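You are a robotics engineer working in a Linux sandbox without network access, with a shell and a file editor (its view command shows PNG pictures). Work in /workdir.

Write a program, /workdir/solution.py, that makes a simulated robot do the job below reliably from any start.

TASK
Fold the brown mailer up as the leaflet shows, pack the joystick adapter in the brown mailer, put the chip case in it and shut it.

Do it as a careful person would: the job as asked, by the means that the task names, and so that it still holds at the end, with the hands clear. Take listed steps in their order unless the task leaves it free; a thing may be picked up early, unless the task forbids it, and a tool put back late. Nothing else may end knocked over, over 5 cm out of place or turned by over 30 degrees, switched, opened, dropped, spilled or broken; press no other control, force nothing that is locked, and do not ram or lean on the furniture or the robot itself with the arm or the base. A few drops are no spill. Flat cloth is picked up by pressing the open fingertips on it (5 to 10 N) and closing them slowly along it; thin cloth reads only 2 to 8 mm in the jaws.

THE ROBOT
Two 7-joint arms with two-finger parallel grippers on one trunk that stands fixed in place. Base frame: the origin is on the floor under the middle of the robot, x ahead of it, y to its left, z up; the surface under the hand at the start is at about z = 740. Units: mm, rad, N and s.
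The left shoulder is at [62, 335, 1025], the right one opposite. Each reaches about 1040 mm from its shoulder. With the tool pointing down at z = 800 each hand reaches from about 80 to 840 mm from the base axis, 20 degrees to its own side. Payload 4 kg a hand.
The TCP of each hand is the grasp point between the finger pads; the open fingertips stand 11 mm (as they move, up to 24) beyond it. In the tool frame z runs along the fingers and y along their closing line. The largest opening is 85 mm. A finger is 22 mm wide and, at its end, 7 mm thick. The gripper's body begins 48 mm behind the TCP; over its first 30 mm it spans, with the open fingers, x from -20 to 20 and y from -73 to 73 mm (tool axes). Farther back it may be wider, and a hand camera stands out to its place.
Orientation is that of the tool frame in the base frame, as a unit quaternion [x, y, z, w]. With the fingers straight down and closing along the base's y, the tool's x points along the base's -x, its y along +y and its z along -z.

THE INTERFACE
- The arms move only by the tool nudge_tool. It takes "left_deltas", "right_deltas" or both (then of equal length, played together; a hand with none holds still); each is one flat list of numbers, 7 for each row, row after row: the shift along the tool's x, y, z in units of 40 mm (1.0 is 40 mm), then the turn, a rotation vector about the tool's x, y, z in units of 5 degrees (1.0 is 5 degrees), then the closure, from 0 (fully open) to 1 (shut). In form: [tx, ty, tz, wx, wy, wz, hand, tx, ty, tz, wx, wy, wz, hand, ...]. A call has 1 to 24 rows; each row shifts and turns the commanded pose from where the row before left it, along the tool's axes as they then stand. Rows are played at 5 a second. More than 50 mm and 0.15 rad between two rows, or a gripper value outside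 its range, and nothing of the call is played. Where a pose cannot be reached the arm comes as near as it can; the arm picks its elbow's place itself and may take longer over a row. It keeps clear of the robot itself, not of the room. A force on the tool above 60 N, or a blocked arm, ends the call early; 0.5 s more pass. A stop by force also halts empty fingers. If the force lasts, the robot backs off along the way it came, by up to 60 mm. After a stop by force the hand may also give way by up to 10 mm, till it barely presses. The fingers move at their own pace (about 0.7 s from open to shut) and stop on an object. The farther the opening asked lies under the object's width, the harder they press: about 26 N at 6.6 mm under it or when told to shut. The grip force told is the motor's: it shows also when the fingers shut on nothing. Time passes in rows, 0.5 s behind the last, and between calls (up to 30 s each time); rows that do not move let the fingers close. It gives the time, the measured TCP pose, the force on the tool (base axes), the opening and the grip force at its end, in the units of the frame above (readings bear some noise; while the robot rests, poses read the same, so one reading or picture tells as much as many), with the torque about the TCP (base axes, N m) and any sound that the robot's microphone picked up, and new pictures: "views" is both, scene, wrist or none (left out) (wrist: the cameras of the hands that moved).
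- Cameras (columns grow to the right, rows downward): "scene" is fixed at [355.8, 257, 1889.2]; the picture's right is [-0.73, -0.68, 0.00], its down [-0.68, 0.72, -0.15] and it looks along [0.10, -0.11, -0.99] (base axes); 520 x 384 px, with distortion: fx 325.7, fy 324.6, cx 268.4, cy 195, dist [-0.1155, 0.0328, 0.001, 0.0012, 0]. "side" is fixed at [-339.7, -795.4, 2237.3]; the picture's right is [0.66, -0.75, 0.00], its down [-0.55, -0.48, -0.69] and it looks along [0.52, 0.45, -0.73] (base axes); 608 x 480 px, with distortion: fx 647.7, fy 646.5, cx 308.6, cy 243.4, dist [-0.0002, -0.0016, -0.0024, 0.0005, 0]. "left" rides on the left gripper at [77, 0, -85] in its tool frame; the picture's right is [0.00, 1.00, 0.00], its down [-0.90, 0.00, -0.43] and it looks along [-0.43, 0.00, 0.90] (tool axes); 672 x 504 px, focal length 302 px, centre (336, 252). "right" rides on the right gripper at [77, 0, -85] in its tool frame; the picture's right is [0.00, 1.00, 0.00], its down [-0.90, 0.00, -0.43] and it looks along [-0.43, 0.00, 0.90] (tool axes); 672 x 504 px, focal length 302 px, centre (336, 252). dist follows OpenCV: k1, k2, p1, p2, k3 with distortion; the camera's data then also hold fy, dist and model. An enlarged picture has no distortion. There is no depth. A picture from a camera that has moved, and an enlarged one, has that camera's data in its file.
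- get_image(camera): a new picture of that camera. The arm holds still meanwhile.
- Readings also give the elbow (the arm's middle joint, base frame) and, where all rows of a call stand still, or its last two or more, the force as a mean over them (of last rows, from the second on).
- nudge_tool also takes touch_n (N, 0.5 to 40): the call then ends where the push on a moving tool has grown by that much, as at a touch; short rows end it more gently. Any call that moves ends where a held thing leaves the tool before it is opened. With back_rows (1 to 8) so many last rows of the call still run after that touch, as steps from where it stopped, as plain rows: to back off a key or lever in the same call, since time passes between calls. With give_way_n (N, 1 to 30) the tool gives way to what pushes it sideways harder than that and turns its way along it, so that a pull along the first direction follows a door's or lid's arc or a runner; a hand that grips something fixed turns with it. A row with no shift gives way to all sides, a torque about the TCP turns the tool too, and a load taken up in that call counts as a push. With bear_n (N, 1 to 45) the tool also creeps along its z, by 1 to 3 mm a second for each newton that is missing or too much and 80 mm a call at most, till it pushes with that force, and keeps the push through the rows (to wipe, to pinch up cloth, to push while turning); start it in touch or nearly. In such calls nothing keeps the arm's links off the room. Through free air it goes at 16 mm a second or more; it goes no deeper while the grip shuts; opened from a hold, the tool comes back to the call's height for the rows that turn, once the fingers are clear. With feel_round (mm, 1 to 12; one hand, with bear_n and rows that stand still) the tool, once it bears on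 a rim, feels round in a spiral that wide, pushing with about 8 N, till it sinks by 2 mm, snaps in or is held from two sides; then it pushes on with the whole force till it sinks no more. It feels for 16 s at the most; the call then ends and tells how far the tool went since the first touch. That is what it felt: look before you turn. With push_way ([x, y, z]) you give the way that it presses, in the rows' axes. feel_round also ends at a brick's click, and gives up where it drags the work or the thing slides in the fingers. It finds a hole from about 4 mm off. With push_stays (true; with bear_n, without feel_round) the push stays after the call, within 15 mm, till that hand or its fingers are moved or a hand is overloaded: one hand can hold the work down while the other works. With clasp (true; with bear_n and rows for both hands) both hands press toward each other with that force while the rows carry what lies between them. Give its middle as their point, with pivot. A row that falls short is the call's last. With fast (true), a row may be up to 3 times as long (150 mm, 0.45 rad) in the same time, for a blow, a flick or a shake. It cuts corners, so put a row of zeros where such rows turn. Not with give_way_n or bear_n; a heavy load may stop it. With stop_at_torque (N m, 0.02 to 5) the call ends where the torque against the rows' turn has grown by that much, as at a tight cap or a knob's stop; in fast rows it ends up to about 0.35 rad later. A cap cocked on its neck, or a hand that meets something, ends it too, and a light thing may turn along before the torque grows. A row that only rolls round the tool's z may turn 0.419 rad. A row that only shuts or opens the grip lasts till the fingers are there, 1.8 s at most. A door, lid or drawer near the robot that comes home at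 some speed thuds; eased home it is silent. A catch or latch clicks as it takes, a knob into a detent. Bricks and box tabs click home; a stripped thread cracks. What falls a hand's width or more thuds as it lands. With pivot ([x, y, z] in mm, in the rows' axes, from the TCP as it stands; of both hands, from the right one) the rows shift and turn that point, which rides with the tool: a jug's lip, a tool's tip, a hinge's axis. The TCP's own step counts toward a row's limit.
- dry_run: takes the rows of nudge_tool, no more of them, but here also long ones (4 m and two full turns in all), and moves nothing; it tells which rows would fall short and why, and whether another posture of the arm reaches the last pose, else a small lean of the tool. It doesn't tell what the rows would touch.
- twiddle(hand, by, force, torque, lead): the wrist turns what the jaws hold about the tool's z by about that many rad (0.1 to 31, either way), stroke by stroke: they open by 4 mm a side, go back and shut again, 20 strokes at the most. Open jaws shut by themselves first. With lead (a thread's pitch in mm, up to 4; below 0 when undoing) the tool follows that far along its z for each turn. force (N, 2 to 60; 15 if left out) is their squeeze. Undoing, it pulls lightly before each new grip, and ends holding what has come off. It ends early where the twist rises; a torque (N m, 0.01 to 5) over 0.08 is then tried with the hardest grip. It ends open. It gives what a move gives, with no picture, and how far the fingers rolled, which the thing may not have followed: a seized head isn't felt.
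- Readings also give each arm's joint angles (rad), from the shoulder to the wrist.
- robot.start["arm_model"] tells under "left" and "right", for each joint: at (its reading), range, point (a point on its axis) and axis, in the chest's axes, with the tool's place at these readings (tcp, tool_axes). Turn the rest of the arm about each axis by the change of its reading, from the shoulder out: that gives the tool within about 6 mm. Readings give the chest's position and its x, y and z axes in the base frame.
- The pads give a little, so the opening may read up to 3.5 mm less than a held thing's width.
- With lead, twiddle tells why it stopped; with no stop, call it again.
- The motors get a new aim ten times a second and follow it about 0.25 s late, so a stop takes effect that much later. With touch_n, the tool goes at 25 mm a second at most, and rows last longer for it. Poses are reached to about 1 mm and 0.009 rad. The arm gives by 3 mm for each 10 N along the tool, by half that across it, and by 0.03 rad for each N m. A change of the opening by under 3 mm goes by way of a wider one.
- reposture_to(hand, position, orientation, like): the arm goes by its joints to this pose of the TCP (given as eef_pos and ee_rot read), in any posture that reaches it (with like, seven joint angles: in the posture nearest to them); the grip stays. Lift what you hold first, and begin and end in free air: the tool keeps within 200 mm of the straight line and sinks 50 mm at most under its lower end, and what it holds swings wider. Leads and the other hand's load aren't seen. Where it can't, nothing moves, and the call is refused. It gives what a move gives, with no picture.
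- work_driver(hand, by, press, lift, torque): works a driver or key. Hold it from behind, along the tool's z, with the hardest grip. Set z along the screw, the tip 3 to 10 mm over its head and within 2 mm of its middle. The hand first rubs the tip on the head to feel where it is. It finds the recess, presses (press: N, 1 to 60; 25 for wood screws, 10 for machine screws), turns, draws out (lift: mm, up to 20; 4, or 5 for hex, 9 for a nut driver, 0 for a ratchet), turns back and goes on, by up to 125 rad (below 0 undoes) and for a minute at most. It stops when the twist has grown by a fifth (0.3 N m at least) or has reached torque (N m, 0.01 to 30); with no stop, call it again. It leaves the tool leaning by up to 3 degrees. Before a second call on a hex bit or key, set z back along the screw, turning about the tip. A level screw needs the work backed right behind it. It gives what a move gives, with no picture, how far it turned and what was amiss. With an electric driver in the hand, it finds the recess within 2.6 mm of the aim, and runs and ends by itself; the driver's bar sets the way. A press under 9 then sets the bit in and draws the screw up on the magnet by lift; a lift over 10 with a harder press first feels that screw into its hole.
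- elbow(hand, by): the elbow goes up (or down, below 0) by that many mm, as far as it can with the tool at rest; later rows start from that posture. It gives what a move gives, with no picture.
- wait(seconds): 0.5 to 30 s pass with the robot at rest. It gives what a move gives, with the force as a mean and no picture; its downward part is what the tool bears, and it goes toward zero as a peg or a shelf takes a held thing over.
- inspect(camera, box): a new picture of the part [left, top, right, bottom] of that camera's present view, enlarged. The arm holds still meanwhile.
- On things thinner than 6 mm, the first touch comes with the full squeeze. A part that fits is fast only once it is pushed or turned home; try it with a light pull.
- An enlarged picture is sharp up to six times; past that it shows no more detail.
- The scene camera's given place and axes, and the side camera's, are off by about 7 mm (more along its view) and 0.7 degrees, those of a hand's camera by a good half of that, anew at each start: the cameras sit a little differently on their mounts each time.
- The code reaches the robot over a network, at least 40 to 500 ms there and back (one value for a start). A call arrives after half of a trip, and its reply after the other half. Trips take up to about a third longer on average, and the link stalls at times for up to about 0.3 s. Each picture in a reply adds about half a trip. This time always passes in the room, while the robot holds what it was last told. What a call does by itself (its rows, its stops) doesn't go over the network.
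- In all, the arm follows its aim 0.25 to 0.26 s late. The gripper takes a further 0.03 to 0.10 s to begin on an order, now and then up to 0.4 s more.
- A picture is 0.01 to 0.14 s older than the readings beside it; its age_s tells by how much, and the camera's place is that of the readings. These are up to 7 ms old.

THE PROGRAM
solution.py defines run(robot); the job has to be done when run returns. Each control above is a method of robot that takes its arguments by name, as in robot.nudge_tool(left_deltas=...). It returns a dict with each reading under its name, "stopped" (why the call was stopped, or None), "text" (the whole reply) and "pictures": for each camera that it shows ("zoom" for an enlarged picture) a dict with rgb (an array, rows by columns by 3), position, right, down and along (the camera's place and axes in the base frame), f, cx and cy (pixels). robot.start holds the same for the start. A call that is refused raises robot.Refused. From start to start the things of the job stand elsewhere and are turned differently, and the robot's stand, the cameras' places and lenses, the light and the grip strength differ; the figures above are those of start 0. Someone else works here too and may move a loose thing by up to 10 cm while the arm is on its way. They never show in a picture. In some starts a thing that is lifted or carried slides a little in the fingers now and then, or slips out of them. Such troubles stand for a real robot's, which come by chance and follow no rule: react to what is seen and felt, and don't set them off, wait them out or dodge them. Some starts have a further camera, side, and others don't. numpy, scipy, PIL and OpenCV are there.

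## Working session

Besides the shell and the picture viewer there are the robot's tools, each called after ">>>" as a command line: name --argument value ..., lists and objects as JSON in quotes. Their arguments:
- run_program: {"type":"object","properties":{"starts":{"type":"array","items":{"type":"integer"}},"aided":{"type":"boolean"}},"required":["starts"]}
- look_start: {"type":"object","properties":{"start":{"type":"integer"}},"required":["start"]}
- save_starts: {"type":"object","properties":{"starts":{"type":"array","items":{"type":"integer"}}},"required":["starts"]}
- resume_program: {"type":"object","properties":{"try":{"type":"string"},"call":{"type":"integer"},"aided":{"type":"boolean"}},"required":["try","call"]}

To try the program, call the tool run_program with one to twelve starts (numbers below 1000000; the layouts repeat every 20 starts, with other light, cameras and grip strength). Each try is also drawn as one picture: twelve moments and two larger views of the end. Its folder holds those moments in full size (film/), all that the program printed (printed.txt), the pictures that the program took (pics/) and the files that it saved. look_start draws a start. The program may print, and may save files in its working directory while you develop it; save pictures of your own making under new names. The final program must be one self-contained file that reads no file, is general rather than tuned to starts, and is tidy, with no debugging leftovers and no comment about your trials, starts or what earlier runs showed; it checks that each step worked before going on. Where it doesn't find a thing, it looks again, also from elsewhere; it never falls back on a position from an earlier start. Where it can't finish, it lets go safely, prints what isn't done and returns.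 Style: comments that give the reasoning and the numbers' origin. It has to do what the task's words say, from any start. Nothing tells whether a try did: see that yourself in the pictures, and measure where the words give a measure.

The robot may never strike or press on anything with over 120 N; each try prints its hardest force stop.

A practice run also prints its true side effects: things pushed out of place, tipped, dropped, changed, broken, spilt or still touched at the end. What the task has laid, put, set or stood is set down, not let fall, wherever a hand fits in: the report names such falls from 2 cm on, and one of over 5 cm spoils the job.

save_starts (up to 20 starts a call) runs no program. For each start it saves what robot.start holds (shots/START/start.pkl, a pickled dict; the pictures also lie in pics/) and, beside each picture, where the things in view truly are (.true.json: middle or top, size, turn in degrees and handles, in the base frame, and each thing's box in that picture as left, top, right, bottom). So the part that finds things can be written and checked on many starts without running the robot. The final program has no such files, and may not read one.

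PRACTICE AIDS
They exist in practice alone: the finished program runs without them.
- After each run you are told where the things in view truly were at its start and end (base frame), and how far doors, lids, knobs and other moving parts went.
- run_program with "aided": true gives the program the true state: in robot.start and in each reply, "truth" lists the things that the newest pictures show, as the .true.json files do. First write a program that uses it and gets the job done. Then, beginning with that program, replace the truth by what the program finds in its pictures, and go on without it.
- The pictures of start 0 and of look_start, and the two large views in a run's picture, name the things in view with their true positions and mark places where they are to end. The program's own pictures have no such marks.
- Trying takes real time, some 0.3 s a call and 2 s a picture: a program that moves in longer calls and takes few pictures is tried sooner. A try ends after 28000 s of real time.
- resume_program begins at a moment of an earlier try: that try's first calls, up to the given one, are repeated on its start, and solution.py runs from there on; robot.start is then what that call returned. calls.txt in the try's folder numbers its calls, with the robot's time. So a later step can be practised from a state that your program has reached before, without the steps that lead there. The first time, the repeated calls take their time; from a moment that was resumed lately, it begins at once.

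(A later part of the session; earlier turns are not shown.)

```bash
cd /workdir && cat src/15_vision.py
```

```text
# ---------------------------------------------------------------- seeing
def gripper_lumps(pose):
    """The corners of a few convex lumps that enclose a hand, in the base frame."""
    half, tip = pose.width / 2, tip_reach(pose.width)

    def block(x, y, z):
        return [(a, b, c) for a in x for b in y for c in z]

    lumps = [block((-20, 20), (-41, 41), (-100, -50)), block((-56, 100), (-50, 50), (-330, -79))]
    for side in (1, -1):
        knuckle = block((-15, 15), (side * (half - 2), side * (half + 35)), (tip - 58, tip - 36))
        lumps.append(knuckle + block((-13, 13), (side * (half - 2), side * (half + 16)), (tip + 2,)))
        lumps.append(knuckle + block((-21, 21), (side * 6, side * 73), (-94, -58)))
    return [pose.tcp + np.array(lump) @ pose.axes.T for lump in lumps]


class Picture:
    """A camera's picture with its colours told apart. `red` and `yellow` are the logs of
    R/G and G/B, less those of the grey table, so that light and colour cast drop out."""

    def __init__(self, camera, data, grippers):
        self.camera = camera
        self.given = np.array(data['position'], float), np.array([data[k] for k in ('right', 'down', 'along')], float)
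        self.position, self.axes = self.given
        self.focus, self.centre = vec(data['f'], data.get('fy', data['f'])), vec(data['cx'], data['cy']) - 0.5
        self.lens = data.get('dist', np.zeros(5))
        rgb = cv2.GaussianBlur(np.asarray(data['rgb'], np.float32), (0, 0), 0.8) + 4
        self.size = rgb.shape[:2]
        self.shown = np.ones(self.size, bool)
        for hand, pose in grippers.items():
            lumps = gripper_lumps(pose)
            if hand == camera:
                del lumps[1]           # the camera itself sits in this one
            self.shown &= ~self.cover(lumps)
        ratios = -np.diff(np.log(rgb), axis=2)
        greyish = self.shown & (rgb.max(2) < 254) & (rgb.min(2) > 50) & (abs(ratios - (0.02, 0.06)).max(2) < 0.13)
        white = np.median(ratios[greyish], 0) if greyish.any() else vec(0.02, 0.06)
        self.red, self.yellow = np.moveaxis(ratios - white, 2, 0).astype(np.float32)
        self.light = rgb.mean(2) / (np.median(rgb.mean(2)[greyish]) if greyish.any() else 150)
        # Card reads (0.17, 0.25), and deeper in shade; the adapter (0.07, 0.19); the floor is yellower still.
        warmth = self.red + self.yellow
        self.card = self.shown & (abs(warmth - 0.48) < 0.23) & (abs(self.red - 0.75 * self.yellow + 0.01) < 0.05)
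        self.plain = self.shown & (warmth < 0.22)
        self.brown = rgb[..., 0] - rgb[..., 2] * np.exp(white.sum())      # grows evenly with a pixel's share of card
        self.table = self.shown & (np.hypot(self.red, self.yellow) < 0.11) & (self.light > 0.45)

    def mounted(self, mount):
        """Corrects the given place by a shift (mm) and a turn (degrees) in the camera's own axes."""
        position, axes = self.given
        self.position = position + mount[:3] @ axes
        self.axes = Rotation.from_rotvec(np.radians(mount[3:])).as_matrix() @ axes
        return self

    def project(self, points):
        """Pixels (column, row); not a number for what is behind the camera or far out of view."""
        x, y, depth = np.moveaxis((points - self.position) @ self.axes.T, -1, 0)
        depth = np.where(depth > 0.15 * np.hypot(x, y), depth, np.nan)
        x, y = x / depth, y / depth
        k1, k2, p1, p2, _ = self.lens
        r2 = x * x + y * y
        radial = 1 + k1 * r2 + k2 * r2 * r2
        return self.centre + self.focus * np.stack([x * radial + 2 * p1 * x * y + p2 * (r2 + 2 * x * x),
                                                    y * radial + 2 * p2 * x * y + p1 * (r2 + 2 * y * y)], -1)

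    def cover(self, lumps):
        """The pixels that these convex lumps fill."""
        mask = np.zeros(self.size, np.uint8)
        for lump in lumps:
            pixels = self.project(lump.reshape(-1, 3))
            pixels = np.clip(pixels[np.isfinite(pixels[:, 0])], -9000, 9000)
            if len(pixels) > 2:
                cv2.fillConvexPoly(mask, cv2.convexHull(np.round(pixels * 4).astype(np.int32)), 1, shift=2)
        return mask > 0

    @staticmethod
    def sample(layer, pixels):
        """A layer's values at a table of pixels; 0 outside the picture."""
        pixels = np.nan_to_num(pixels, nan=-9).astype(np.float32)
        return cv2.remap(layer.astype(np.float32), pixels, None, cv2.INTER_LINEAR)

    def from_above(self, layer, height=0.0):
        """A layer as a map of the table (rows GRID_X, columns GRID_Y), true for things at `height`."""
        return self.sample(layer, self.project(GRID + (TABLE + height) * UP))

    def outline(self, box, reach):
        """Pairs the points on the outline that `box` would show with the nearest step from
        card to background, up to `reach` pixels across that outline. Returns which points
        found one, the outward directions, the steps' pixels, and how many looked for one."""
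        rims = box.rims()
        points, ways = (np.concatenate(part) for part in zip(*rims))
        model = self.cover([lump for lump, _ in rims])
        faces = self.project(points)
        along = self.project(points[:, 0] + ways) - faces[:, 0]
        normal = along[:, ::-1] * (1, -1) / np.linalg.norm(along, axis=1, keepdims=True)
        index, outward, pixel = [], [], []
        for way in (normal, -normal):
            face = (((faces[:, 1] - faces[:, 0]) * way).sum(1) > 0).astype(int)
            spot = faces[np.arange(len(face)), face]
            probe = spot[:, None] + way[:, None] * vec(-4, 2, 5)[:, None]
            inside, shown = self.sample(model, probe) > 0.5, self.sample(self.shown, probe) > 0.9
            keep = np.flatnonzero(inside[:, 0] & ~inside[:, 1:].any(1) & shown.all(1))
            index.append(2 * keep + face[keep])
            outward.append(way[keep])
            pixel.append(spot[keep])
        index, outward, pixel = map(np.concatenate, (index, outward, pixel))
        if not len(index):
            return index, outward, pixel, 0
        steps = np.arange(-reach - 4, reach + 5)
        probe = pixel[:, None] + outward[:, None] * steps[:, None]
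        card, plain = self.sample(self.card, probe) > 0.5, self.sample(self.plain, probe) > 0.5
        brown = self.sample(self.brown, probe)
        falls = card[:, :-8] & card[:, 1:-7] & plain[:, 8:]
        middle = (brown[:, 2:-6] + brown[:, 7:-1]) / 2
        before, after = brown[:, 4:-4] - middle, brown[:, 5:-3] - middle
        falls &= (before >= 0) & (after < 0)
        offsets = np.where(falls, steps[4:-4] + before / np.maximum(before - after, 1e-6), np.inf)
        offset = offsets[np.arange(len(index)), abs(offsets).argmin(1)]
        found = np.isfinite(offset)
        return index[found], outward[found], pixel[found] + outward[found] * offset[found, None], len(index)

    def mismatch(self, box):
        """How many pixels near the mailer contradict this shape of it."""
        model = self.cover([lump for lump, _ in box.rims()])
        return np.count_nonzero(model & self.plain) + np.count_nonzero(self.card & ~model)


GRID_STEP = 2.5
GRID_X, GRID_Y = np.arange(100, 1000, GRID_STEP), np.arange(-750, 750, GRID_STEP)
GRID = np.stack(np.meshgrid(GRID_X, GRID_Y, [0.0], indexing='ij'), -1)[:, :, 0]
HAND_MOUNT = vec(4, 4, 10, 0.4, 0.4, 0.4)      # how far a hand camera may sit off its given place; a fixed one twice that


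def fit_mailer(pictures, box, hinges=(), mounts=None, reaches=(24, 24, 12, 6, 3, 3)):
    """Fits the mailer's place, the folds named in `hinges`, and with `mounts` the cameras'
    mounts too, to its outline in the pictures. Returns the mailer and the share of the
    outline that lies where it should."""
    cameras = sorted({picture.camera for picture in pictures}) if mounts is not None else []
    start = np.r_[box.x, box.y, box.yaw, [box.folds[name] for name in hinges], np.zeros(6 * len(cameras))]
    spread = np.r_[30, 30, 10, [10] * len(hinges), np.outer([1 if c in HANDS else 2 for c in cameras], HAND_MOUNT).ravel()]

    def shape(state):
        for camera, mount in zip(cameras, state[3 + len(hinges):].reshape(-1, 6)):
            mounts[camera] = mount
            for picture in pictures:
                if picture.camera == camera:
                    picture.mounted(mount)
        return Mailer(*state[:3], {**box.folds, **dict(zip(hinges, state[3:]))})

    def misses(state, pairs):
        points = np.concatenate([lump for lump, _ in shape(state).rims()]).reshape(-1, 3)
        return np.concatenate([((picture.project(points[index]) - pixel) * outward).sum(1)
                               for picture, (index, outward, pixel, _) in zip(pictures, pairs)])

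    state = start.copy()
    for reach in reaches:
        now = shape(state)
        pairs = [picture.outline(now, reach) for picture in pictures]
        miss = misses(state, pairs)
        slopes = np.column_stack([(misses(state + 0.01 * step, pairs) - miss) * 100 for step in np.diag(spread)])
        change = np.zeros(len(state))
        for scale in np.geomspace(reach, max(reach / 6, 0.7), 5):
            # Neighbouring points err alike, so each counts as if it were good to 2 pixels only.
            weight = 0.25 / (1 + ((miss + slopes @ change) / scale) ** 2) ** 2
            change = -np.linalg.solve(slopes.T @ (slopes * weight[:, None]) + np.eye(len(state)),
                                      slopes.T @ (weight * miss) + (state - start) / spread)
        state += change * spread
    good = np.count_nonzero(abs(misses(state, pairs)) < 2)
    return shape(state), good / max(sum(pair[3] for pair in pairs), 40)


def search_mailer(pictures, box, span, turning):
    """The places within `span` mm and `turning` degrees of `box` at which its panels cover
    the most card and the least background, best first."""
    rims = [lump[:, 1] for lump, _ in box.rims()]
    points = box.into(np.vstack([0.85 * lump[::5] + 0.15 * lump.mean(0) for lump in rims]))
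    evidence = [cv2.blur(picture.card - picture.plain.astype(np.float32), (5, 5)) for picture in pictures]

    def scores(places):
        c, s = cos(places[:, 2:]), sin(places[:, 2:])
        spots = np.stack([places[:, :1] + c * points[:, 0] - s * points[:, 1],
                          places[:, 1:2] + s * points[:, 0] + c * points[:, 1], TABLE + points[:, 2] + 0 * c], -1)
        return sum(picture.sample(layer, picture.project(spots)).sum(1) for picture, layer in zip(pictures, evidence))

    def lattice(*ranges):
        return np.stack(np.meshgrid(*ranges), -1).reshape(-1, 3)

    shifts, step = np.arange(-span, span + 1, 25), vec(25, 25, 12)
    places = vec(box.x, box.y, box.yaw) + lattice(shifts, shifts, np.arange(-turning, turning + 1, 12))
    places = places[np.argsort(-np.concatenate([scores(part) for part in np.array_split(places, 20)]))[:12]]
    for _ in range(3):
        step /= 2
        around = places[:, None] + step * lattice(*[(-1, 0, 1)] * 3)
        places = around[np.arange(len(places)), scores(around.reshape(-1, 3)).reshape(len(places), -1).argmax(1)]
    found = []
    for place in places[np.argsort(-scores(places))]:
        if not any(other.near(Frame(*place), 25, 10) for other in found):
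            found.append(Mailer(*place, box.folds))
    return found[:3]


def find_edge(pictures):
    """The x of the table's near edge, which runs across the robot's front: table begins
    there, after floor or the dark stand. None if too little of it is in view."""
    votes = 0
    for picture in pictures:
        table = picture.from_above(picture.table) > 0.5
        other = picture.from_above(picture.shown & ~picture.table & ((picture.yellow > 0.2) | (picture.light < 0.45))) > 0.5
        begins = other[:-16] & other[6:-10] & table[10:-6] & table[16:]
        votes = votes + begins[:, abs(GRID_Y) < 500].sum(1) * (2 if picture.camera in HANDS else 1)
    votes = np.convolve(votes, (1, 2, 3, 2, 1), 'same') / 9 * GRID_STEP
    return GRID_X[votes.argmax() + 8] if votes.max() > 200 else None


def find_item(picture, item, edge):
    """The item's place, with the bearing of its short side, and how far its patch of colour
    is off the right size; None if there is no such patch. A map made for half the item's
    height shows its top and its foot equally far off, so the middle is true."""
    patch = picture.from_above(picture.shown & item.colour(picture.red, picture.yellow), item.height / 2) > 0.5
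    patch = (patch & (GRID_X > edge - 30)[:, None]).astype(np.uint8)
    count, labels, stats, _ = cv2.connectedComponentsWithStats(patch)
    patch &= stats[labels, cv2.CC_STAT_AREA] > 8
    # The label parts the colour; closing the gap makes one patch of it.
    closed = cv2.morphologyEx(patch, cv2.MORPH_CLOSE, cv2.getStructuringElement(cv2.MORPH_ELLIPSE, (19, 19)))
    best = None
    for contour in cv2.findContours(closed, cv2.RETR_EXTERNAL, cv2.CHAIN_APPROX_NONE)[0]:
        corners = cv2.boxPoints(cv2.minAreaRect(contour))[:, ::-1] * GRID_STEP + (GRID_X[0], GRID_Y[0])
        short, long = sorted((corners[1] - corners[0], corners[2] - corners[1]), key=np.linalg.norm)
        sizes = vec(np.linalg.norm(short), np.linalg.norm(long)) + GRID_STEP
        middle = vec(*corners.mean(0), TABLE)
        slant = (middle - picture.position)[:2] / (picture.position[2] - TABLE)
        sides = item.height * abs(np.array([short, long]) @ slant) / sizes
        error = abs(sizes - sides - (item.width, item.length)).max()
        if best is None or error < best[1]:
            best = Frame(*middle[:2], np.degrees(np.arctan2(short[1], short[0]))), error, sizes - sides
    return best
```

```bash
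cd /workdir && cat src/20_blank.py src/30_walls.py
```

```text
# ---------------------------------------------------------------- the flat blank
NOOK = (141.5, 57.5)   # the inside corner between an ear and a side wall
OVERFOLD = 152.0       # a wall folded this far springs back to upright
WORK_YAW = -180.0      # lid to the right: there both hands can lean as far as the long walls need
SHOULDER = {'left': vec(62, 335), 'right': vec(62, -335)}


def work_place(edge):
    """Where the long walls are folded: the nooks on the table, the rest short of the leaflet."""
    return Frame(np.clip(450, edge + 170, edge + 200), -10, WORK_YAW)


def farthest(edge, yaw):
    """The leaflet stands 440 mm or more behind the table's edge."""
    return edge + 425 - (OUTLINE @ (cos(yaw), -sin(yaw))).max()


def peg(box, nook, roll, clear=0.3, height=-2.0):
    """The outer finger of the open jaws standing in one of the four nooks, its pad on the
    ear's edge and its side on the side wall's. A lean of 4 degrees keeps the other
    finger off the card. It is aimed under the table top, or it might pass over the card."""
    axes = attitude(90 * roll, 90 - 90 * nook[0], 4)
    return box.pose((*(nook * (NOOK + vec(0, 11) + clear)), height), axes, OPEN, np.sign(axes[0, 1]) * nook[0])


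def pegs_fit(box, nook, edge):
    """Whether the left hand can stand on the table in this nook and the right one opposite."""
    left, right = (box.out((*(side * nook * (121, 69)), 0))[:2] for side in (1, -1))
    spans = [np.linalg.norm(spot - SHOULDER[hand]) for hand, spot in zip(HANDS, (left, right))]
    nearest = box.x - abs((box.axes @ (*(nook * (145, 69)), 0))[0])
    return (left[1] - right[1] > 25 and nearest > max(edge + 15, 235)
            and 270 < min(spans) and max(spans) < 700)


def slide_route(box, nook, edge):
    """Places of the blank for as long as this hold lasts: straight to the middle of the
    table, then round, the way that does not swing the lid over the robot."""
    goal, yaw = work_place(edge), wrap(box.yaw + 90) - 90
    route = [Frame(box.x, box.y, yaw)]
    for angle in np.linspace(yaw, goal.yaw, int(abs(yaw - goal.yaw) / 5) + 2):
        places = [Frame(x, goal.y, angle) for x in np.arange(farthest(edge, angle), edge + 65, -5)]
        places = [place for place in places if pegs_fit(place, nook, edge)]
        if not places or not pegs_fit(box, nook, edge):
            break
        route.append(min(places, key=lambda place: abs(place.x - goal.x)))
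    return route


def best_nook(box, edge):
    goal = work_place(edge)
    routes = [(slide_route(box, vec(u, v), edge), vec(u, v)) for u in (-1, 1) for v in (-1, 1)]
    route, nook = min(routes, key=lambda r: (len(r[0]) < 2, abs(r[0][-1].yaw - goal.yaw), abs(r[0][-1].x - goal.x)))
    if len(route) < 2:
        raise Trouble('the blank lies out of reach')
    return route, nook


def slide_blank(arms, eyes, box, edge):
    """Cages the blank between two fingers in opposite nooks and carries it toward the
    work place. Returns where it is then."""
    route, nook = best_nook(box, edge)
    first, last = route[0], route[-1]
    middle = (first.yaw + last.yaw) / 2
    nooks = dict(zip(HANDS, (nook, -nook)))
    roll = {hand: 1 if abs(wrap(middle + 90 - EASY_ROLL[hand])) < 90 else -1 for hand in HANDS}

    def pegs(place, *how, rows=None):
        return {hand: [peg(place, nooks[hand], roll[hand], *how).shifted(rows=rows)] for hand in HANDS}

    def play(steps):
        return arms.move({hand: [pose for step in steps for pose in step[hand]] for hand in HANDS})

    arms.move({hand: arms.transit(hand, pose, 130, EASY_ROLL[hand] + wrap(middle + 90 * roll[hand] - EASY_ROLL[hand]) + first.yaw - middle)
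               for hand, (pose,) in pegs(first, 9, 90).items()})
    for hand in HANDS:
        arms.set_elbow(hand, 40)
    seen = eyes.locate(HANDS, first, {})
    if not seen.near(first, 30, 8):
        return seen
    first = Frame(seen.x, seen.y, first.yaw + wrap(seen.yaw - first.yaw))
    steps = [pegs(first, 9, 40), pegs(first, 9, 8), pegs(first, 9, rows=3), pegs(first, rows=3)]
    for before, place in zip([first] + route[1:], route[1:] + [last]):
        steps.append(pegs(place, rows=int(np.hypot(place.x - before.x, place.y - before.y) / 20) + 1))
    play(steps + [pegs(last, 5, rows=2), pegs(last, 5, 40, rows=2), pegs(last, 5, 170)])
    return eyes.locate(HANDS, last, {})


def bring_blank(arms, eyes, box, edge):
    goal = work_place(edge)
    for _ in range(8):
        box = slide_blank(arms, eyes, box, edge)
        if box.near(goal, 20, 4):
            return box
    raise Trouble('the blank does not come to the work place')


def hold_floor(arms, hand, box, spot, axes, height, force=25):
    """A path that pins the blank with the shut fingertips. The aim lies under the card by
    what the arm gives at that force, so the hold lasts while the other hand works."""
    sag = abs(axes[2, 0]) * 11 + abs(axes[2, 1]) * 5     # the lowest corner of the leaning tips
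    touch = box.pose((*spot, CARD + sag), axes, 0)
    above = touch.shifted(10 * UP)
    return arms.transit(hand, above, height) + [above, touch.shifted(rows=2), touch.pressing(-force * UP, rows=3)]


def panel_point(side, across, angle, radius, clear=0.0):
    """A point `clear` behind the outer face of the front (side -1) or back (+1) wall."""
    off = CARD / 2 + clear
    return vec(across, side * (WALL_V + radius * cos(angle) + off * sin(angle)),
               CARD / 2 + radius * sin(angle) - off * cos(angle))


def kink_flap(arms, hand, box, side, across, hinge, length, camera, force=12, rise=32, rows=10, width=40, lean=7):
    """Gives a flat flap a lasting kink, so that a finger fits under its edge: the outer pad
    bears on the edge, and friction carries the edge up till the crease yields."""
    axes = attitude(camera, 90 * side, lean)
    pad = np.sign(axes[1, 1] * side)

    def at(point, rows=None):
        return box.pose(point, axes, width, pad, rows)

    edge = vec(across, side * (hinge + length + 4), -1.5)
    arms.move({hand: [at(edge + 9 * UP), at(edge, 3), at(edge, 1)]})
    way = list(axes.T @ vec(0, -side, 0))
    arms.move({hand: [at(edge, 12)]}, bear_n=force, push_way=way)
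    first = box.into(arms.aim[hand].tip + arms.aim[hand].axes[:, 1] * pad * width / 2)
    arc = [at(first + length * vec(0, side * (cos(a) - 1), sin(a)), 1) for a in rise * np.arange(1, rows + 1) / rows]
    arms.move({hand: arc + arc[-1:] * 2}, bear_n=force, push_way=way)
    arms.move({hand: [at(edge + vec(0, side * 12, 30))]})


def set_crease(arms, hand, box, side, goal, seconds=12):
    """Makes up for what the arm gives short of `goal` and stays there: after some 12 s
    a crease keeps six tenths of its fold."""
    normal = box.axes @ vec(0, side * sin(OVERFOLD), -cos(OVERFOLD))
    for _ in range(3):
        lag = normal * (normal @ (goal.tip - arms.pose(hand).tip))
        if np.linalg.norm(lag) < 1.2 or np.linalg.norm(arms.force(hand)) > 35:
            break
        aim = arms.aim[hand].shifted(1.3 * lag, rows=2)
        arms.move({hand: [aim, aim]})
    arms.wait(seconds)


def wedge_under(box, side, across, reach, camera, width):
    """A path that slides the leaning outer pad under a kinked edge at `reach`."""
    axes = attitude(camera, 90 * side, 45)
    pad = np.sign(axes[1, 1] * side)
    return [box.pose((across, side * (reach + out), up), axes, width, pad, rows)
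            for out, up, rows in ((12, 20, None), (12, 4.5, 2), (-8, 4.5, 3))]


def fold_back_wall(arms, box):
    holder, hand, camera = 'left', 'right', 180
    length = LID_END - WALL_V
    hover = box.pose((0, LID_END - 16, 30), attitude(camera, 90, 7), 40)
    arms.move({holder: hold_floor(arms, holder, box, (0, 165), attitude(-90, -90, 30), 60),
               hand: arms.transit(hand, hover, 60)})
    arms.press(holder, 28)
    kink_flap(arms, hand, box, 1, 0, 227, 55, camera)
    wedge = wedge_under(box, 1, 0, LID_END, camera, 60)
    arms.move({holder: [arms.aim[holder].shifted(35 * UP)], hand: wedge[:1]})
    arms.move({holder: hold_floor(arms, holder, box, (0, -35), attitude(-90, -90, 30), 20), hand: wedge[:1]})
    arms.press(holder, 28)
    pad = np.sign(attitude(camera)[1, 1])
    path = [box.pose(panel_point(1, 0, a, length - np.interp(a, (0, 20), (12, 30))),
                     attitude(camera, 90, np.interp(a, (50, 115), (45, 0))),
                     np.interp(a, (55, 75), (60, 35)), pad, 2 if a < 30 else None)
            for a in [4, 9] + list(range(15, 116, 10))]
    arms.move({hand: wedge[1:] + path[:4]})
    arms.move({hand: path[4:] + [path[-1]]})
    # Back with the panel till it rests, then off it and round to the wall itself.
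    off = box.pose(panel_point(1, 0, 45, length + 25), attitude(camera, 90, 50), 35, pad)
    arms.move({hand: path[-2:4:-1] + [off]})
    crease_back(arms, box)


def crease_back(arms, box):
    hand = 'right'

    def at(angle, radius=45, lean=28, out=0):
        clear = 11 * abs(cos(angle + lean - 90))       # the tips' upper corner touches
        return box.pose(panel_point(1, 0, angle, radius, clear + out), attitude(90, 90, lean), 0)

    # The shut tips slide down the rising lid to the wall; the lean keeps the gripper's body off it.
    way = [(50, 195, 45), (60, 180, 45), (70, 150, 42), (80, 125, 36), (90, 100, 28), (100, 80, 22),
           (110, 60, 20), (125, 45, 20), (135, 45, 24), (140,), (145,), (149,), (OVERFOLD,), (OVERFOLD,)]
    arms.move({hand: [box.pose((0, 250, 170), attitude(135, 90, 45), 0), at(*way[0], out=25)]})
    arms.move({hand: [at(*step) for step in way]}, step=15)
    set_crease(arms, hand, box, 1, at(OVERFOLD))
    arms.move({hand: [at(a) for a in (145, 135, 120, 105, 90)] + [at(90, out=25)]}, step=15)


def fold_front_wall(arms, box):
    holder, hand, camera, across = 'right', 'left', 180, -12
    hover = box.pose((across, -WALL_V - WALL - 10, 40), attitude(camera, -90, 7), 40)
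    arms.move({hand: arms.transit(hand, hover, 50)})
    arms.set_elbow(hand, 120)
    # The holder leans along the box, out of the worker's way, and comes down clear of the lid.
    axes = attitude(-90, 0, 38)
    arms.move({holder: arms.transit(holder, box.pose((5, -5, 30), axes, 0), 265)})
    arms.move({holder: hold_floor(arms, holder, box, (5, 14), axes, 10)})
    arms.press(holder, 28)
    kink_flap(arms, hand, box, -1, across, WALL_V, WALL, camera)
    axes = attitude(camera, -90, 45)
    path = [box.pose(panel_point(-1, across, a, 47), axes, np.interp(a, (45, 55), (40, 26)), np.sign(-axes[1, 1]))
            for a in list(range(20, 141, 10)) + [145, 149, OVERFOLD, OVERFOLD]]
    arms.move({hand: wedge_under(box, -1, across, WALL_V + WALL, camera, 40) + path[:3]})
    arms.move({hand: path[3:]})
    set_crease(arms, hand, box, -1, path[-1])
    arms.move({hand: path[-3:5:-1] + [path[6].shifted(40 * UP - box.axes @ vec(0, 30, 0))]})


def fold_long_walls(arms, eyes, box):
    """Step 2 of the leaflet."""
    fold_back_wall(arms, box)
    folds = {'back': 90, 'lid': -7, 'tuck': 8, ('ear', 1, 1): -26, ('ear', -1, 1): -26}
    above = box.pose((-12, -150, 170), attitude(180, -90, 15), 40)
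    arms.move({'left': arms.transit('left', above, 50), 'right': [arms.aim['right'].shifted(box.axes @ vec(0, 30, 200))]})
    box = eyes.locate(['left'], box, folds)
    fold_front_wall(arms, box)
    folds.update({'front': 90, ('ear', 1, -1): -26, ('ear', -1, -1): -26})
    arms.move({'left': arms.transit('left', above, 50), 'right': [arms.aim['right'].shifted(90 * UP + box.axes @ vec(0, -25, 0))]})
    return eyes.locate(['left'], box, folds), folds
```

```bash
cd /workdir && cat src/35_sides.py src/50_items.py src/60_lid.py
```

```text
# The ends are folded with the lid toward the robot, which keeps the wrists off their stops.
SIDE_YAW = 90.0
HAND_OF = {1: 'left', -1: 'right'}
EAR_U = 90.0           # hinges of the ears
GRIP_U = 45.0          # where a hand pinches the front wall, on its own side


def outward(side, lean, swing=0):
    """Tool axes leaning out over one end of the box, with the camera away from the lid;
    `swing` turns the whole toward the front."""
    return attitude(-90 - side * swing, 90 - side * (90 + swing), lean)


def grip_pose(box, side, width, height=28, rows=None):
    """At the front wall, with the camera outward to leave room for the other hand."""
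    return box.pose((side * GRIP_U, -WALL_V, height), attitude(90 - 90 * side), width, rows=rows)


def take_wall(arms, box, side):
    hand = HAND_OF[side]
    arms.move({hand: arms.transit(hand, grip_pose(box, side, 34, 80), 110)})
    arms.move({hand: [grip_pose(box, side, 34, rows=3), grip_pose(box, side, 34), grip_pose(box, side, 0),
                      grip_pose(box, side, 0, rows=3)]})


def carry(arms, box, side, goal):
    """Drags the box over the table by its front wall."""
    turned = wrap(goal.yaw - box.yaw)
    count = int(max(abs(turned) / 6, np.hypot(goal.x - box.x, goal.y - box.y) / 20)) + 1
    places = [Frame(box.x + (goal.x - box.x) * s, box.y + (goal.y - box.y) * s, box.yaw + turned * s)
              for s in np.arange(1, count + 1) / count]
    arms.move({HAND_OF[side]: [grip_pose(place, side, 0, 29) for place in places] + [grip_pose(goal, side, 0, rows=2)]})
    return goal


def ear_pose(box, side, end, angle, out=0, up=0):
    """The shut tips behind the front (end -1) or back (+1) ear. At the back they lean far
    out to pass under the lid's wing, and push low, since nothing holds that wall upright."""
    if end > 0:
        late = np.interp(angle, (60, 140), (0, 1))
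        axes, height, radius = outward(side, 45 + 10 * late, 12 * late), 14 + 6 * late, 42 - 4 * late
    else:
        axes, height, radius = outward(side, 35), 30, 36
    along, normal = vec(side * cos(angle), -end * sin(angle), 0), vec(side * sin(angle), end * cos(angle), 0)
    tips = 11 * abs(normal @ axes[:, 0]) + 5 * abs(normal @ axes[:, 1])
    return box.pose(vec(side * EAR_U, end * WALL_V, height + up) + along * radius + normal * (CARD / 2 + tips + out), axes, 0)


def fold_ear(arms, box, side, end, fold=165):
    hand = HAND_OF[side]
    start = ear_pose(box, side, end, -30, 20)
    path = [ear_pose(box, side, end, a) for a in list(range(-30, fold - 10, 12)) + [fold - 5, fold]]
    arms.move({hand: arms.transit(hand, start.shifted(box.axes @ vec(side * 55, 0, 30)), 50)})
    arms.move({hand: [start] + path + [path[-1].shifted(rows=4)]})
    arms.move({hand: path[-3:9:-2] + [ear_pose(box, side, end, 85, 10), ear_pose(box, side, end, 85, 75, 30)]})


def right_back_wall(arms, box, side):
    """Folding its ears leaves the back wall leaning out; a push on the lid's wing stands it up."""
    hand = HAND_OF[side]

    def at(u, v):
        return box.pose((side * u, v, 128), outward(side, 45), 0)

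    arms.move({hand: [at(175, 0), at(175, 130), at(108, 130), at(108, 95), at(108, 68).shifted(rows=4),
                      at(108, 68).shifted(rows=2), at(108, 85), at(175, 85)]})


def roll_side(arms, box, side, far_end):
    """Raises one end of the blank and rolls it over the ears till its tabs lock.
    `far_end` is how far the other end reaches from the middle."""
    hand, holder = HAND_OF[side], HAND_OF[-side]
    foot, top = vec(93.3, CARD / 2), vec(88, 62.5)       # hinges, as (distance from the middle, height)

    def at(point, lean, width, finger=1, rows=None):
        """The outer (finger 1) or inner (-1) pad's end at `point`."""
        axes = outward(side, lean)
        return box.pose((side * point[0], 0, point[1]), axes, width, finger * side * np.sign(axes[0, 1]), rows)

    def on(hinge, angle, radius):
        return hinge + radius * vec(cos(angle), sin(angle)) + CARD / 2 * vec(sin(angle), -cos(angle))

    # The holder tips the blank about its far end, so that a finger fits under the near one.
    grip = grip_pose(box, -side, 0)
    tip, pivot = turn(box.axes[:, 1], -side * np.degrees(23 / (219 + far_end))), box.out((-side * far_end, 0, 0))
    tipped = Pose(pivot + tip @ (grip.tip - pivot), tip @ grip.axes, 0, 3)
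    arms.move({hand: arms.transit(hand, at((236, 25), 45, 50), 50), holder: [tipped]})
    arms.move({hand: [at((236, 8), 45, 50, rows=2), at((206, 8), 45, 50, rows=3), at(on(foot, 12, 106), 45, 50, rows=2)]})
    up = [at(on(foot, a, 106), 45, np.interp(a, (50, 70), (50, 30))) for a in range(20, 91, 10)]
    over = [at(on(top, a, 44), np.interp(a, (120, 200), (45, 25)), 30) for a in range(105, 201, 12)]
    arms.move({hand: up + over + over[-1:], holder: [grip.shifted(rows=3)]})
    arms.move({hand: over[-2:3:-1] + [at((75, 112), 45, 30), at((120, 118), 48, 30), at((160, 125), 48, 30)]})
    # Now the inner finger does the pushing, and the outer one follows to prop the outer wall.
    close = [at(p, 48, 60, -1) for p in ((165, 100), (150, 92), (125, 98), (100, 102), (75, 100))]
    for angle, radius, height in ((140, 45, 48), (160, 45, 44), (180, 45, 40), (195, 44, 36), (210, 43, 33),
                                  (225, 41, 31), (238, 38, 31)):
        outer = vec(95.5, height)
        span = on(top, angle, radius) - outer
        close.append(at(outer, np.degrees(np.arctan2(span[1], -span[0])), np.linalg.norm(span), rows=2))
    arms.move({hand: close[:8]}, step=15)
    arms.move({hand: close[8:]})
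    # The tabs must ride up on the floor to reach their slots; a lean takes the pad's friction off them.
    clicks = 0
    for attempt in range(3):
        arms.move({hand: [at((96.5, 33), -4, 25, rows=2), at((96.5, 33), -4, 25)]})
        arms.move({hand: [at((86, 33), -4, 0, 0, 1), at((86, 33), -4, 0, 0, 3)]})
        if arms.pose(hand).width > 12:
            arms.move({hand: [at((88, 35), 12, 0, 0, 4), at((88, 35), 12, 0, 0, 2)]})
        arms.move({hand: [at((90, 33), 0, 0, 0, 3), at((90, 33), 0, 0, 0, 2)]})
        # An eased grip slides down the outer wall and drags the inner one into the slots.
        eased = max(arms.pose(hand).width - 3 - attempt, 3.5)
        arms.move({hand: [at((90, 33), 0, eased, 0, 1), at((90, 33), 0, eased, 0, 2), at((90, 12), 0, eased, 0, 8),
                          at((90, 12), 0, eased, 0, 2)]})
        clicks = str(arms.reply.get('heard', '')).count('click')
        if clicks:
            break
    arms.move({hand: [at((90, 24), 0, 30, 0, 1), at((90, 24), 0, 30, 0, 2), at((90, 95), 0, 30, 0, 3)]})


def watch_pose(box, side):
    """Off the box's end and before its front, so that the camera sees the feet of both walls."""
    return box.pose((side * 190, -70, 130), outward(side, 20), 0)


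def let_go(arms, box, side):
    """Off the front wall and out to the hand's own side."""
    hand = HAND_OF[side]
    arms.move({hand: [grip_pose(box, side, 30, rows=1), grip_pose(box, side, 30, rows=2), grip_pose(box, side, 30, 90),
                      watch_pose(box, side)]})


def watch(arms, eyes, box, folds, side):
    hand = HAND_OF[side]
    arms.move({hand: arms.transit(hand, watch_pose(box, side), 100)})
    return eyes.locate([hand], box, folds)


def end_place(edge, y):
    return Frame(np.clip(480, edge + 80, edge + 240), y, SIDE_YAW)


def hand_over(arms, eyes, box, folds, side, goal):
    """The other hand takes the front wall and brings the box to `goal`, for this side's hand to work on."""
    take_wall(arms, box, -side)
    box = carry(arms, box, -side, goal)
    box = watch(arms, eyes, box, folds, side)
    arms.set_elbow(HAND_OF[side], 50 + 20 * side)
    return box


def fold_ends(arms, eyes, box, folds, edge):
    """Steps 3 to 5 of the leaflet. The box moves away from the working hand, whose
    wrist stands out far when it leans."""
    arms.move({'left': arms.transit('left', end_place(edge, -60).pose((270, 0, 130), outward(1, 20), 0), 100)})
    for side, y in ((1, -60), (-1, -10)):
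        box = hand_over(arms, eyes, box, folds, side, end_place(edge, y))
        fold_ear(arms, box, side, 1, 172)
        fold_ear(arms, box, side, -1, 165)
        folds.update({('ear', side, 1): 88, ('ear', side, -1): 88})
        if side < 0:
            right_back_wall(arms, box, side)
        box = watch(arms, eyes, box, folds, side)
        if side > 0:
            let_go(arms, box, -side)
    for side, far_end in ((-1, 219), (1, 95)):
        if side > 0:
            let_go(arms, box, side)
            box = hand_over(arms, eyes, box, folds, side, end_place(edge, -130))
        roll_side(arms, box, side, far_end)
        folds.update({('outer', side): 90, ('top', side): 82, ('inner', side): 98})
        box = watch(arms, eyes, box, folds, side)
    let_go(arms, box, -1)
    return box


class Item:
    def __init__(self, name, width, length, height, colour):
        self.name, self.width, self.length, self.height, self.colour = name, width, length, height, colour


ADAPTER = Item('joystick adapter', 42, 77, 17,
               lambda red, yellow: (abs(yellow - 0.19) < 0.06) & (abs(red - 0.69 * yellow + 0.065) < 0.038))
CHIP_CASE = Item('chip case', 38, 76, 16, lambda red, yellow: red - 0.69 * np.maximum(yellow, 0) > 0.13)
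GRASP = 29.5           # TCP over an item's underside: the pads then hold its upper 10 mm


def grasp_axes(hand, item):
    """Fingers down and closing across the item, in the roll that suits the wrist."""
    camera = item.yaw + 90
    if abs(wrap(camera - EASY_ROLL[hand])) > 90:
        camera += 180
    return attitude(camera)


def holding(frame, spot, axes, width, rows=None):
    """The hand round an item whose underside has its middle at `spot`."""
    return frame.pose(spot + axes[:, 2] * (tip_reach(width) - GRASP), axes, width, rows=rows)


def pick(arms, eyes, hand, item):
    """Looks once more from just above the item, since someone may have moved it meanwhile."""
    place = eyes.find_item(item, hand)
    for _ in range(8):
        axes = grasp_axes(hand, place)

        def at(height, width, rows=None):
            return holding(ROOM, vec(place.x, place.y, height), axes, width, rows)

        arms.move({hand: arms.transit(hand, at(45, 70), 120 if np.linalg.norm(at(45, 70).tip - arms.aim[hand].tip) > 60 else 0)})
        before, place = place, eyes.find_item(item, hand, place)
        place.yaw = before.yaw + wrap(2 * (place.yaw - before.yaw)) / 2
        if not place.near(before, 25, 20):
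            continue
        axes = attitude(Arms.split(axes)[0] + place.yaw - before.yaw)
        arms.move({hand: [at(25, 70), at(4, 70, 2), at(0, 70, 2), at(0, 0, 1), at(0, 0, 4), at(55, 0, 3)]})
        if abs(arms.pose(hand).width - item.width) < 5:
            return
    raise Trouble('the %s cannot be picked up' % item.name)


def set_down(arms, hand, frame, spot, axes, size):
    """Lowers the item till it touches, since it may have slid in the fingers, and lets go."""
    arms.move({hand: [holding(frame, spot - 5 * UP, axes, 0, 10)]}, touch_n=2.5)
    here = frame.into(arms.pose(hand).tcp + GRASP * frame.axes @ axes[:, 2])
    here[2] = max(here[2], spot[2])
    arms.move({hand: [holding(frame, here, axes, 0, 1), holding(frame, here, axes, size + 5, 1),
                      holding(frame, here, axes, size + 5, 2),
                      holding(frame, here - 85 * axes[:, 2], axes, size + 5, 5)]})


def park(arms, hand, spot):
    axes = attitude(spot.yaw + 90)
    at = vec(spot.x, spot.y, 0)
    arms.move({hand: arms.transit(hand, holding(ROOM, at + 9 * UP, axes, 0), 60)})
    set_down(arms, hand, ROOM, at, axes, 50)


def pack(arms, box, side, size):
    """Lays the held item across the box, 30 mm to the hand's own side of the middle: the
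    knuckles then just clear the side wall, helped by a lean, and the fingers the other item."""
    hand, axes = HAND_OF[side], attitude(-90, 90 + 90 * side, 4)
    spot = vec(side * 30, 2, CARD)
    arms.move({hand: arms.transit(hand, holding(box, vec(side * 225, -35, 90), axes, 0), 90)
               + [holding(box, vec(side * 24, -20, 90), axes, 0), holding(box, vec(side * 24, 0, 70), axes, 0, 2),
                  holding(box, vec(side * 26, 2, 28), axes, 0, 3), holding(box, spot + 8 * UP, axes, 0, 3),
                  holding(box, spot + 8 * UP, axes, 0, 1)]})
    set_down(arms, hand, box, spot, axes, size)
    arms.move({hand: [holding(box, vec(side * 40, -25, 95), axes, size + 5)]})


def pack_items(arms, eyes, box, folds):
    for side, item in ((1, ADAPTER), (-1, CHIP_CASE)):
        pick(arms, eyes, HAND_OF[side], item)
        pack(arms, box, side, item.width)
        eyes.inside(HAND_OF[side], box, item)
        box = watch(arms, eyes, box, folds, side)
    return box


# ---------------------------------------------------------------- the lid
LID = 109.5
LID_HINGE = vec(0, 56.5, 62.5)
WING_U = 82.0
ALONG = vec(1, 0, 0)


def lid_point(elevation, across, reach, inside=0.0):
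    """A point `reach` up the lid and `inside` off its inner face; shut, its elevation is 0."""
    return LID_HINGE + vec(across, 0, 0) + turn(ALONG, -elevation) @ vec(0, -reach, -inside)


def crease_tuck(arms, box, fold=110):
    """Pinches the tuck flap from its end and rolls it about its hinge. It is left to spring
    back to about 55 degrees, as its spring against the front wall holds the lid shut."""
    hand, upright = 'left', 97

    def at(angle, width, across=64, rows=None):
        roll = turn(ALONG, angle - (upright - 90))
        return box.pose(lid_point(upright, across, LID) + roll @ vec(0, 0, 26), roll @ attitude(0, 0, 90), width, rows=rows)

    arms.move({hand: arms.transit(hand, at(6, 60, 175), 150)})
    arms.set_elbow(hand, 60)
    arms.move({hand: [at(6, 60, 90), at(6, 60, rows=2), at(6, 0, rows=1), at(6, 0, rows=3)]})
    arms.move({hand: [at(a, 0) for a in np.linspace(6, fold, 14)] + [at(fold, 0, rows=2)]})
    arms.move({hand: [at(a, 0) for a in np.linspace(fold, 55, 8)] + [at(55, 30, rows=1), at(55, 30, rows=2), at(55, 30, 175)]})


def wing_pose(box, side, angle, out=0, upright=97.5, height=42, radius=38):
    """The shut tips behind a wing, low down, where the push does not bend the lid back."""
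    late = np.interp(angle, (60, 140), (0, 1))
    axes = outward(side, 62, 12 * late)
    tilt = turn(ALONG, 90 - upright)
    along, normal = tilt @ vec(side * cos(angle), -sin(angle), 0), tilt @ vec(side * sin(angle), cos(angle), 0)
    tips = 11 * abs(normal @ axes[:, 0]) + 5 * abs(normal @ axes[:, 1])
    return box.pose(lid_point(upright, side * WING_U, height) + along * radius + normal * (CARD / 2 + tips + out), axes, 0)


def crease_wing(arms, box, side, fold=172):
    hand = HAND_OF[side]
    start = wing_pose(box, side, -10, 20)
    path = [wing_pose(box, side, a) for a in list(range(-10, fold - 10, 12)) + [fold - 5, fold]]
    arms.move({hand: arms.transit(hand, start.shifted(box.axes @ vec(side * 55, 0, 20)), 120)})
    arms.move({hand: [start] + path[:9]})
    arms.move({hand: path[9:] + [path[-1].shifted(rows=12)]})
    arms.move({hand: path[-3:8:-2] + [wing_pose(box, side, 85, 10), wing_pose(box, side, 85, 75).shifted(20 * UP)]})


def steady_pose(box, side, up=0):
    """The open fingertips on top of a side wall, outside the way of the lid and its wing."""
    bearing = 90 - 90 * side
    return box.pose((side * 97, 0, 63.5 + up), attitude(bearing, bearing, 30), 50)


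def straddle(box, side, elevation, tuck, width=None, lean=None, back=31, rows=None):
    """Jaws astride the lid's ridge: one pad's end on the lid, the other on the tuck flap."""
    on_lid = lid_point(elevation, side * 30, LID - back, -CARD / 2)
    on_tuck = lid_point(elevation, side * 30, LID) + turn(ALONG, tuck - elevation) @ vec(0, -28, CARD / 2)
    span = on_lid - on_tuck
    lean = np.degrees(np.arctan2(-span[2], span[1])) if lean is None else lean
    axes = attitude(90 + 90 * side, 90, lean)
    return box.pose(on_lid, axes, np.linalg.norm(span) if width is None else width, np.sign(axes[1, 1]), rows)


def shut_lid(arms, box, side):
    hand, holder = HAND_OF[side], HAND_OF[-side]

    def at(*where, **how):
        return straddle(box, side, *where, **how)

    arms.move({holder: arms.transit(holder, steady_pose(box, -side, 25).shifted(box.axes @ vec(-side * 25, 0, 0)), 90)
               + [steady_pose(box, -side, 8), steady_pose(box, -side).shifted(rows=2),
                  steady_pose(box, -side).pressing(-22 * UP, rows=3)]})
    arms.press(holder, 18)
    start = at(110, 57, 85, 22)
    arms.move({hand: arms.transit(hand, start.shifted(-75 * start.axes[:, 2]), 250)})
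    arms.move({hand: [start] + [at(e, 57, 85, np.interp(e, (55, 80), (40, 22))) for e in range(100, 49, -5)]}, step=15)
    arms.move({hand: [at(50, 57, 53, 40, rows=3), at(50, 57, rows=3), at(46, 76, rows=2), at(42, 92, rows=2),
                      at(38, 106, rows=2), at(35, 119, rows=2), at(35, 119, rows=1)]})
    last = at(35, 119)
    arms.move({hand: [at(28, 119, last.width, -26, rows=2), at(22, 119, last.width, -28, rows=2), at(22, 119, last.width, -28, rows=1)]})
    arms.move({hand: [at(21, 0, 70, -15, rows=4)] + [at(e, 0, 70, -15, rows=2) for e in (15, 10, 5, -1, -4)]})
    arms.press(hand, 7)
    arms.wait(6)
    arms.move({hand: [arms.aim[hand].shifted(70 * UP, rows=6)],
               holder: [arms.aim[holder].shifted(30 * UP, rows=3)]})


def close_mailer(arms, eyes, box, folds, edge):
    """Steps 6 and 7 of the leaflet."""
    box = hand_over(arms, eyes, box, folds, 1, end_place(edge, -130))
    crease_tuck(arms, box)
    crease_wing(arms, box, 1)
    folds.update({'tuck': 57, ('wing', 1): 90})
    box = watch(arms, eyes, box, folds, 1)
    let_go(arms, box, -1)
    box = hand_over(arms, eyes, box, folds, -1, end_place(edge, -10))
    crease_wing(arms, box, -1)
    folds.update({('wing', -1): 90})
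    let_go(arms, box, 1)
    box = watch(arms, eyes, box, folds, -1)
    shut_lid(arms, box, -1)
    folds.update({'tuck': 90, 'lid': 90})
    for side in (1, -1):
        box = watch(arms, eyes, box, folds, side)
```

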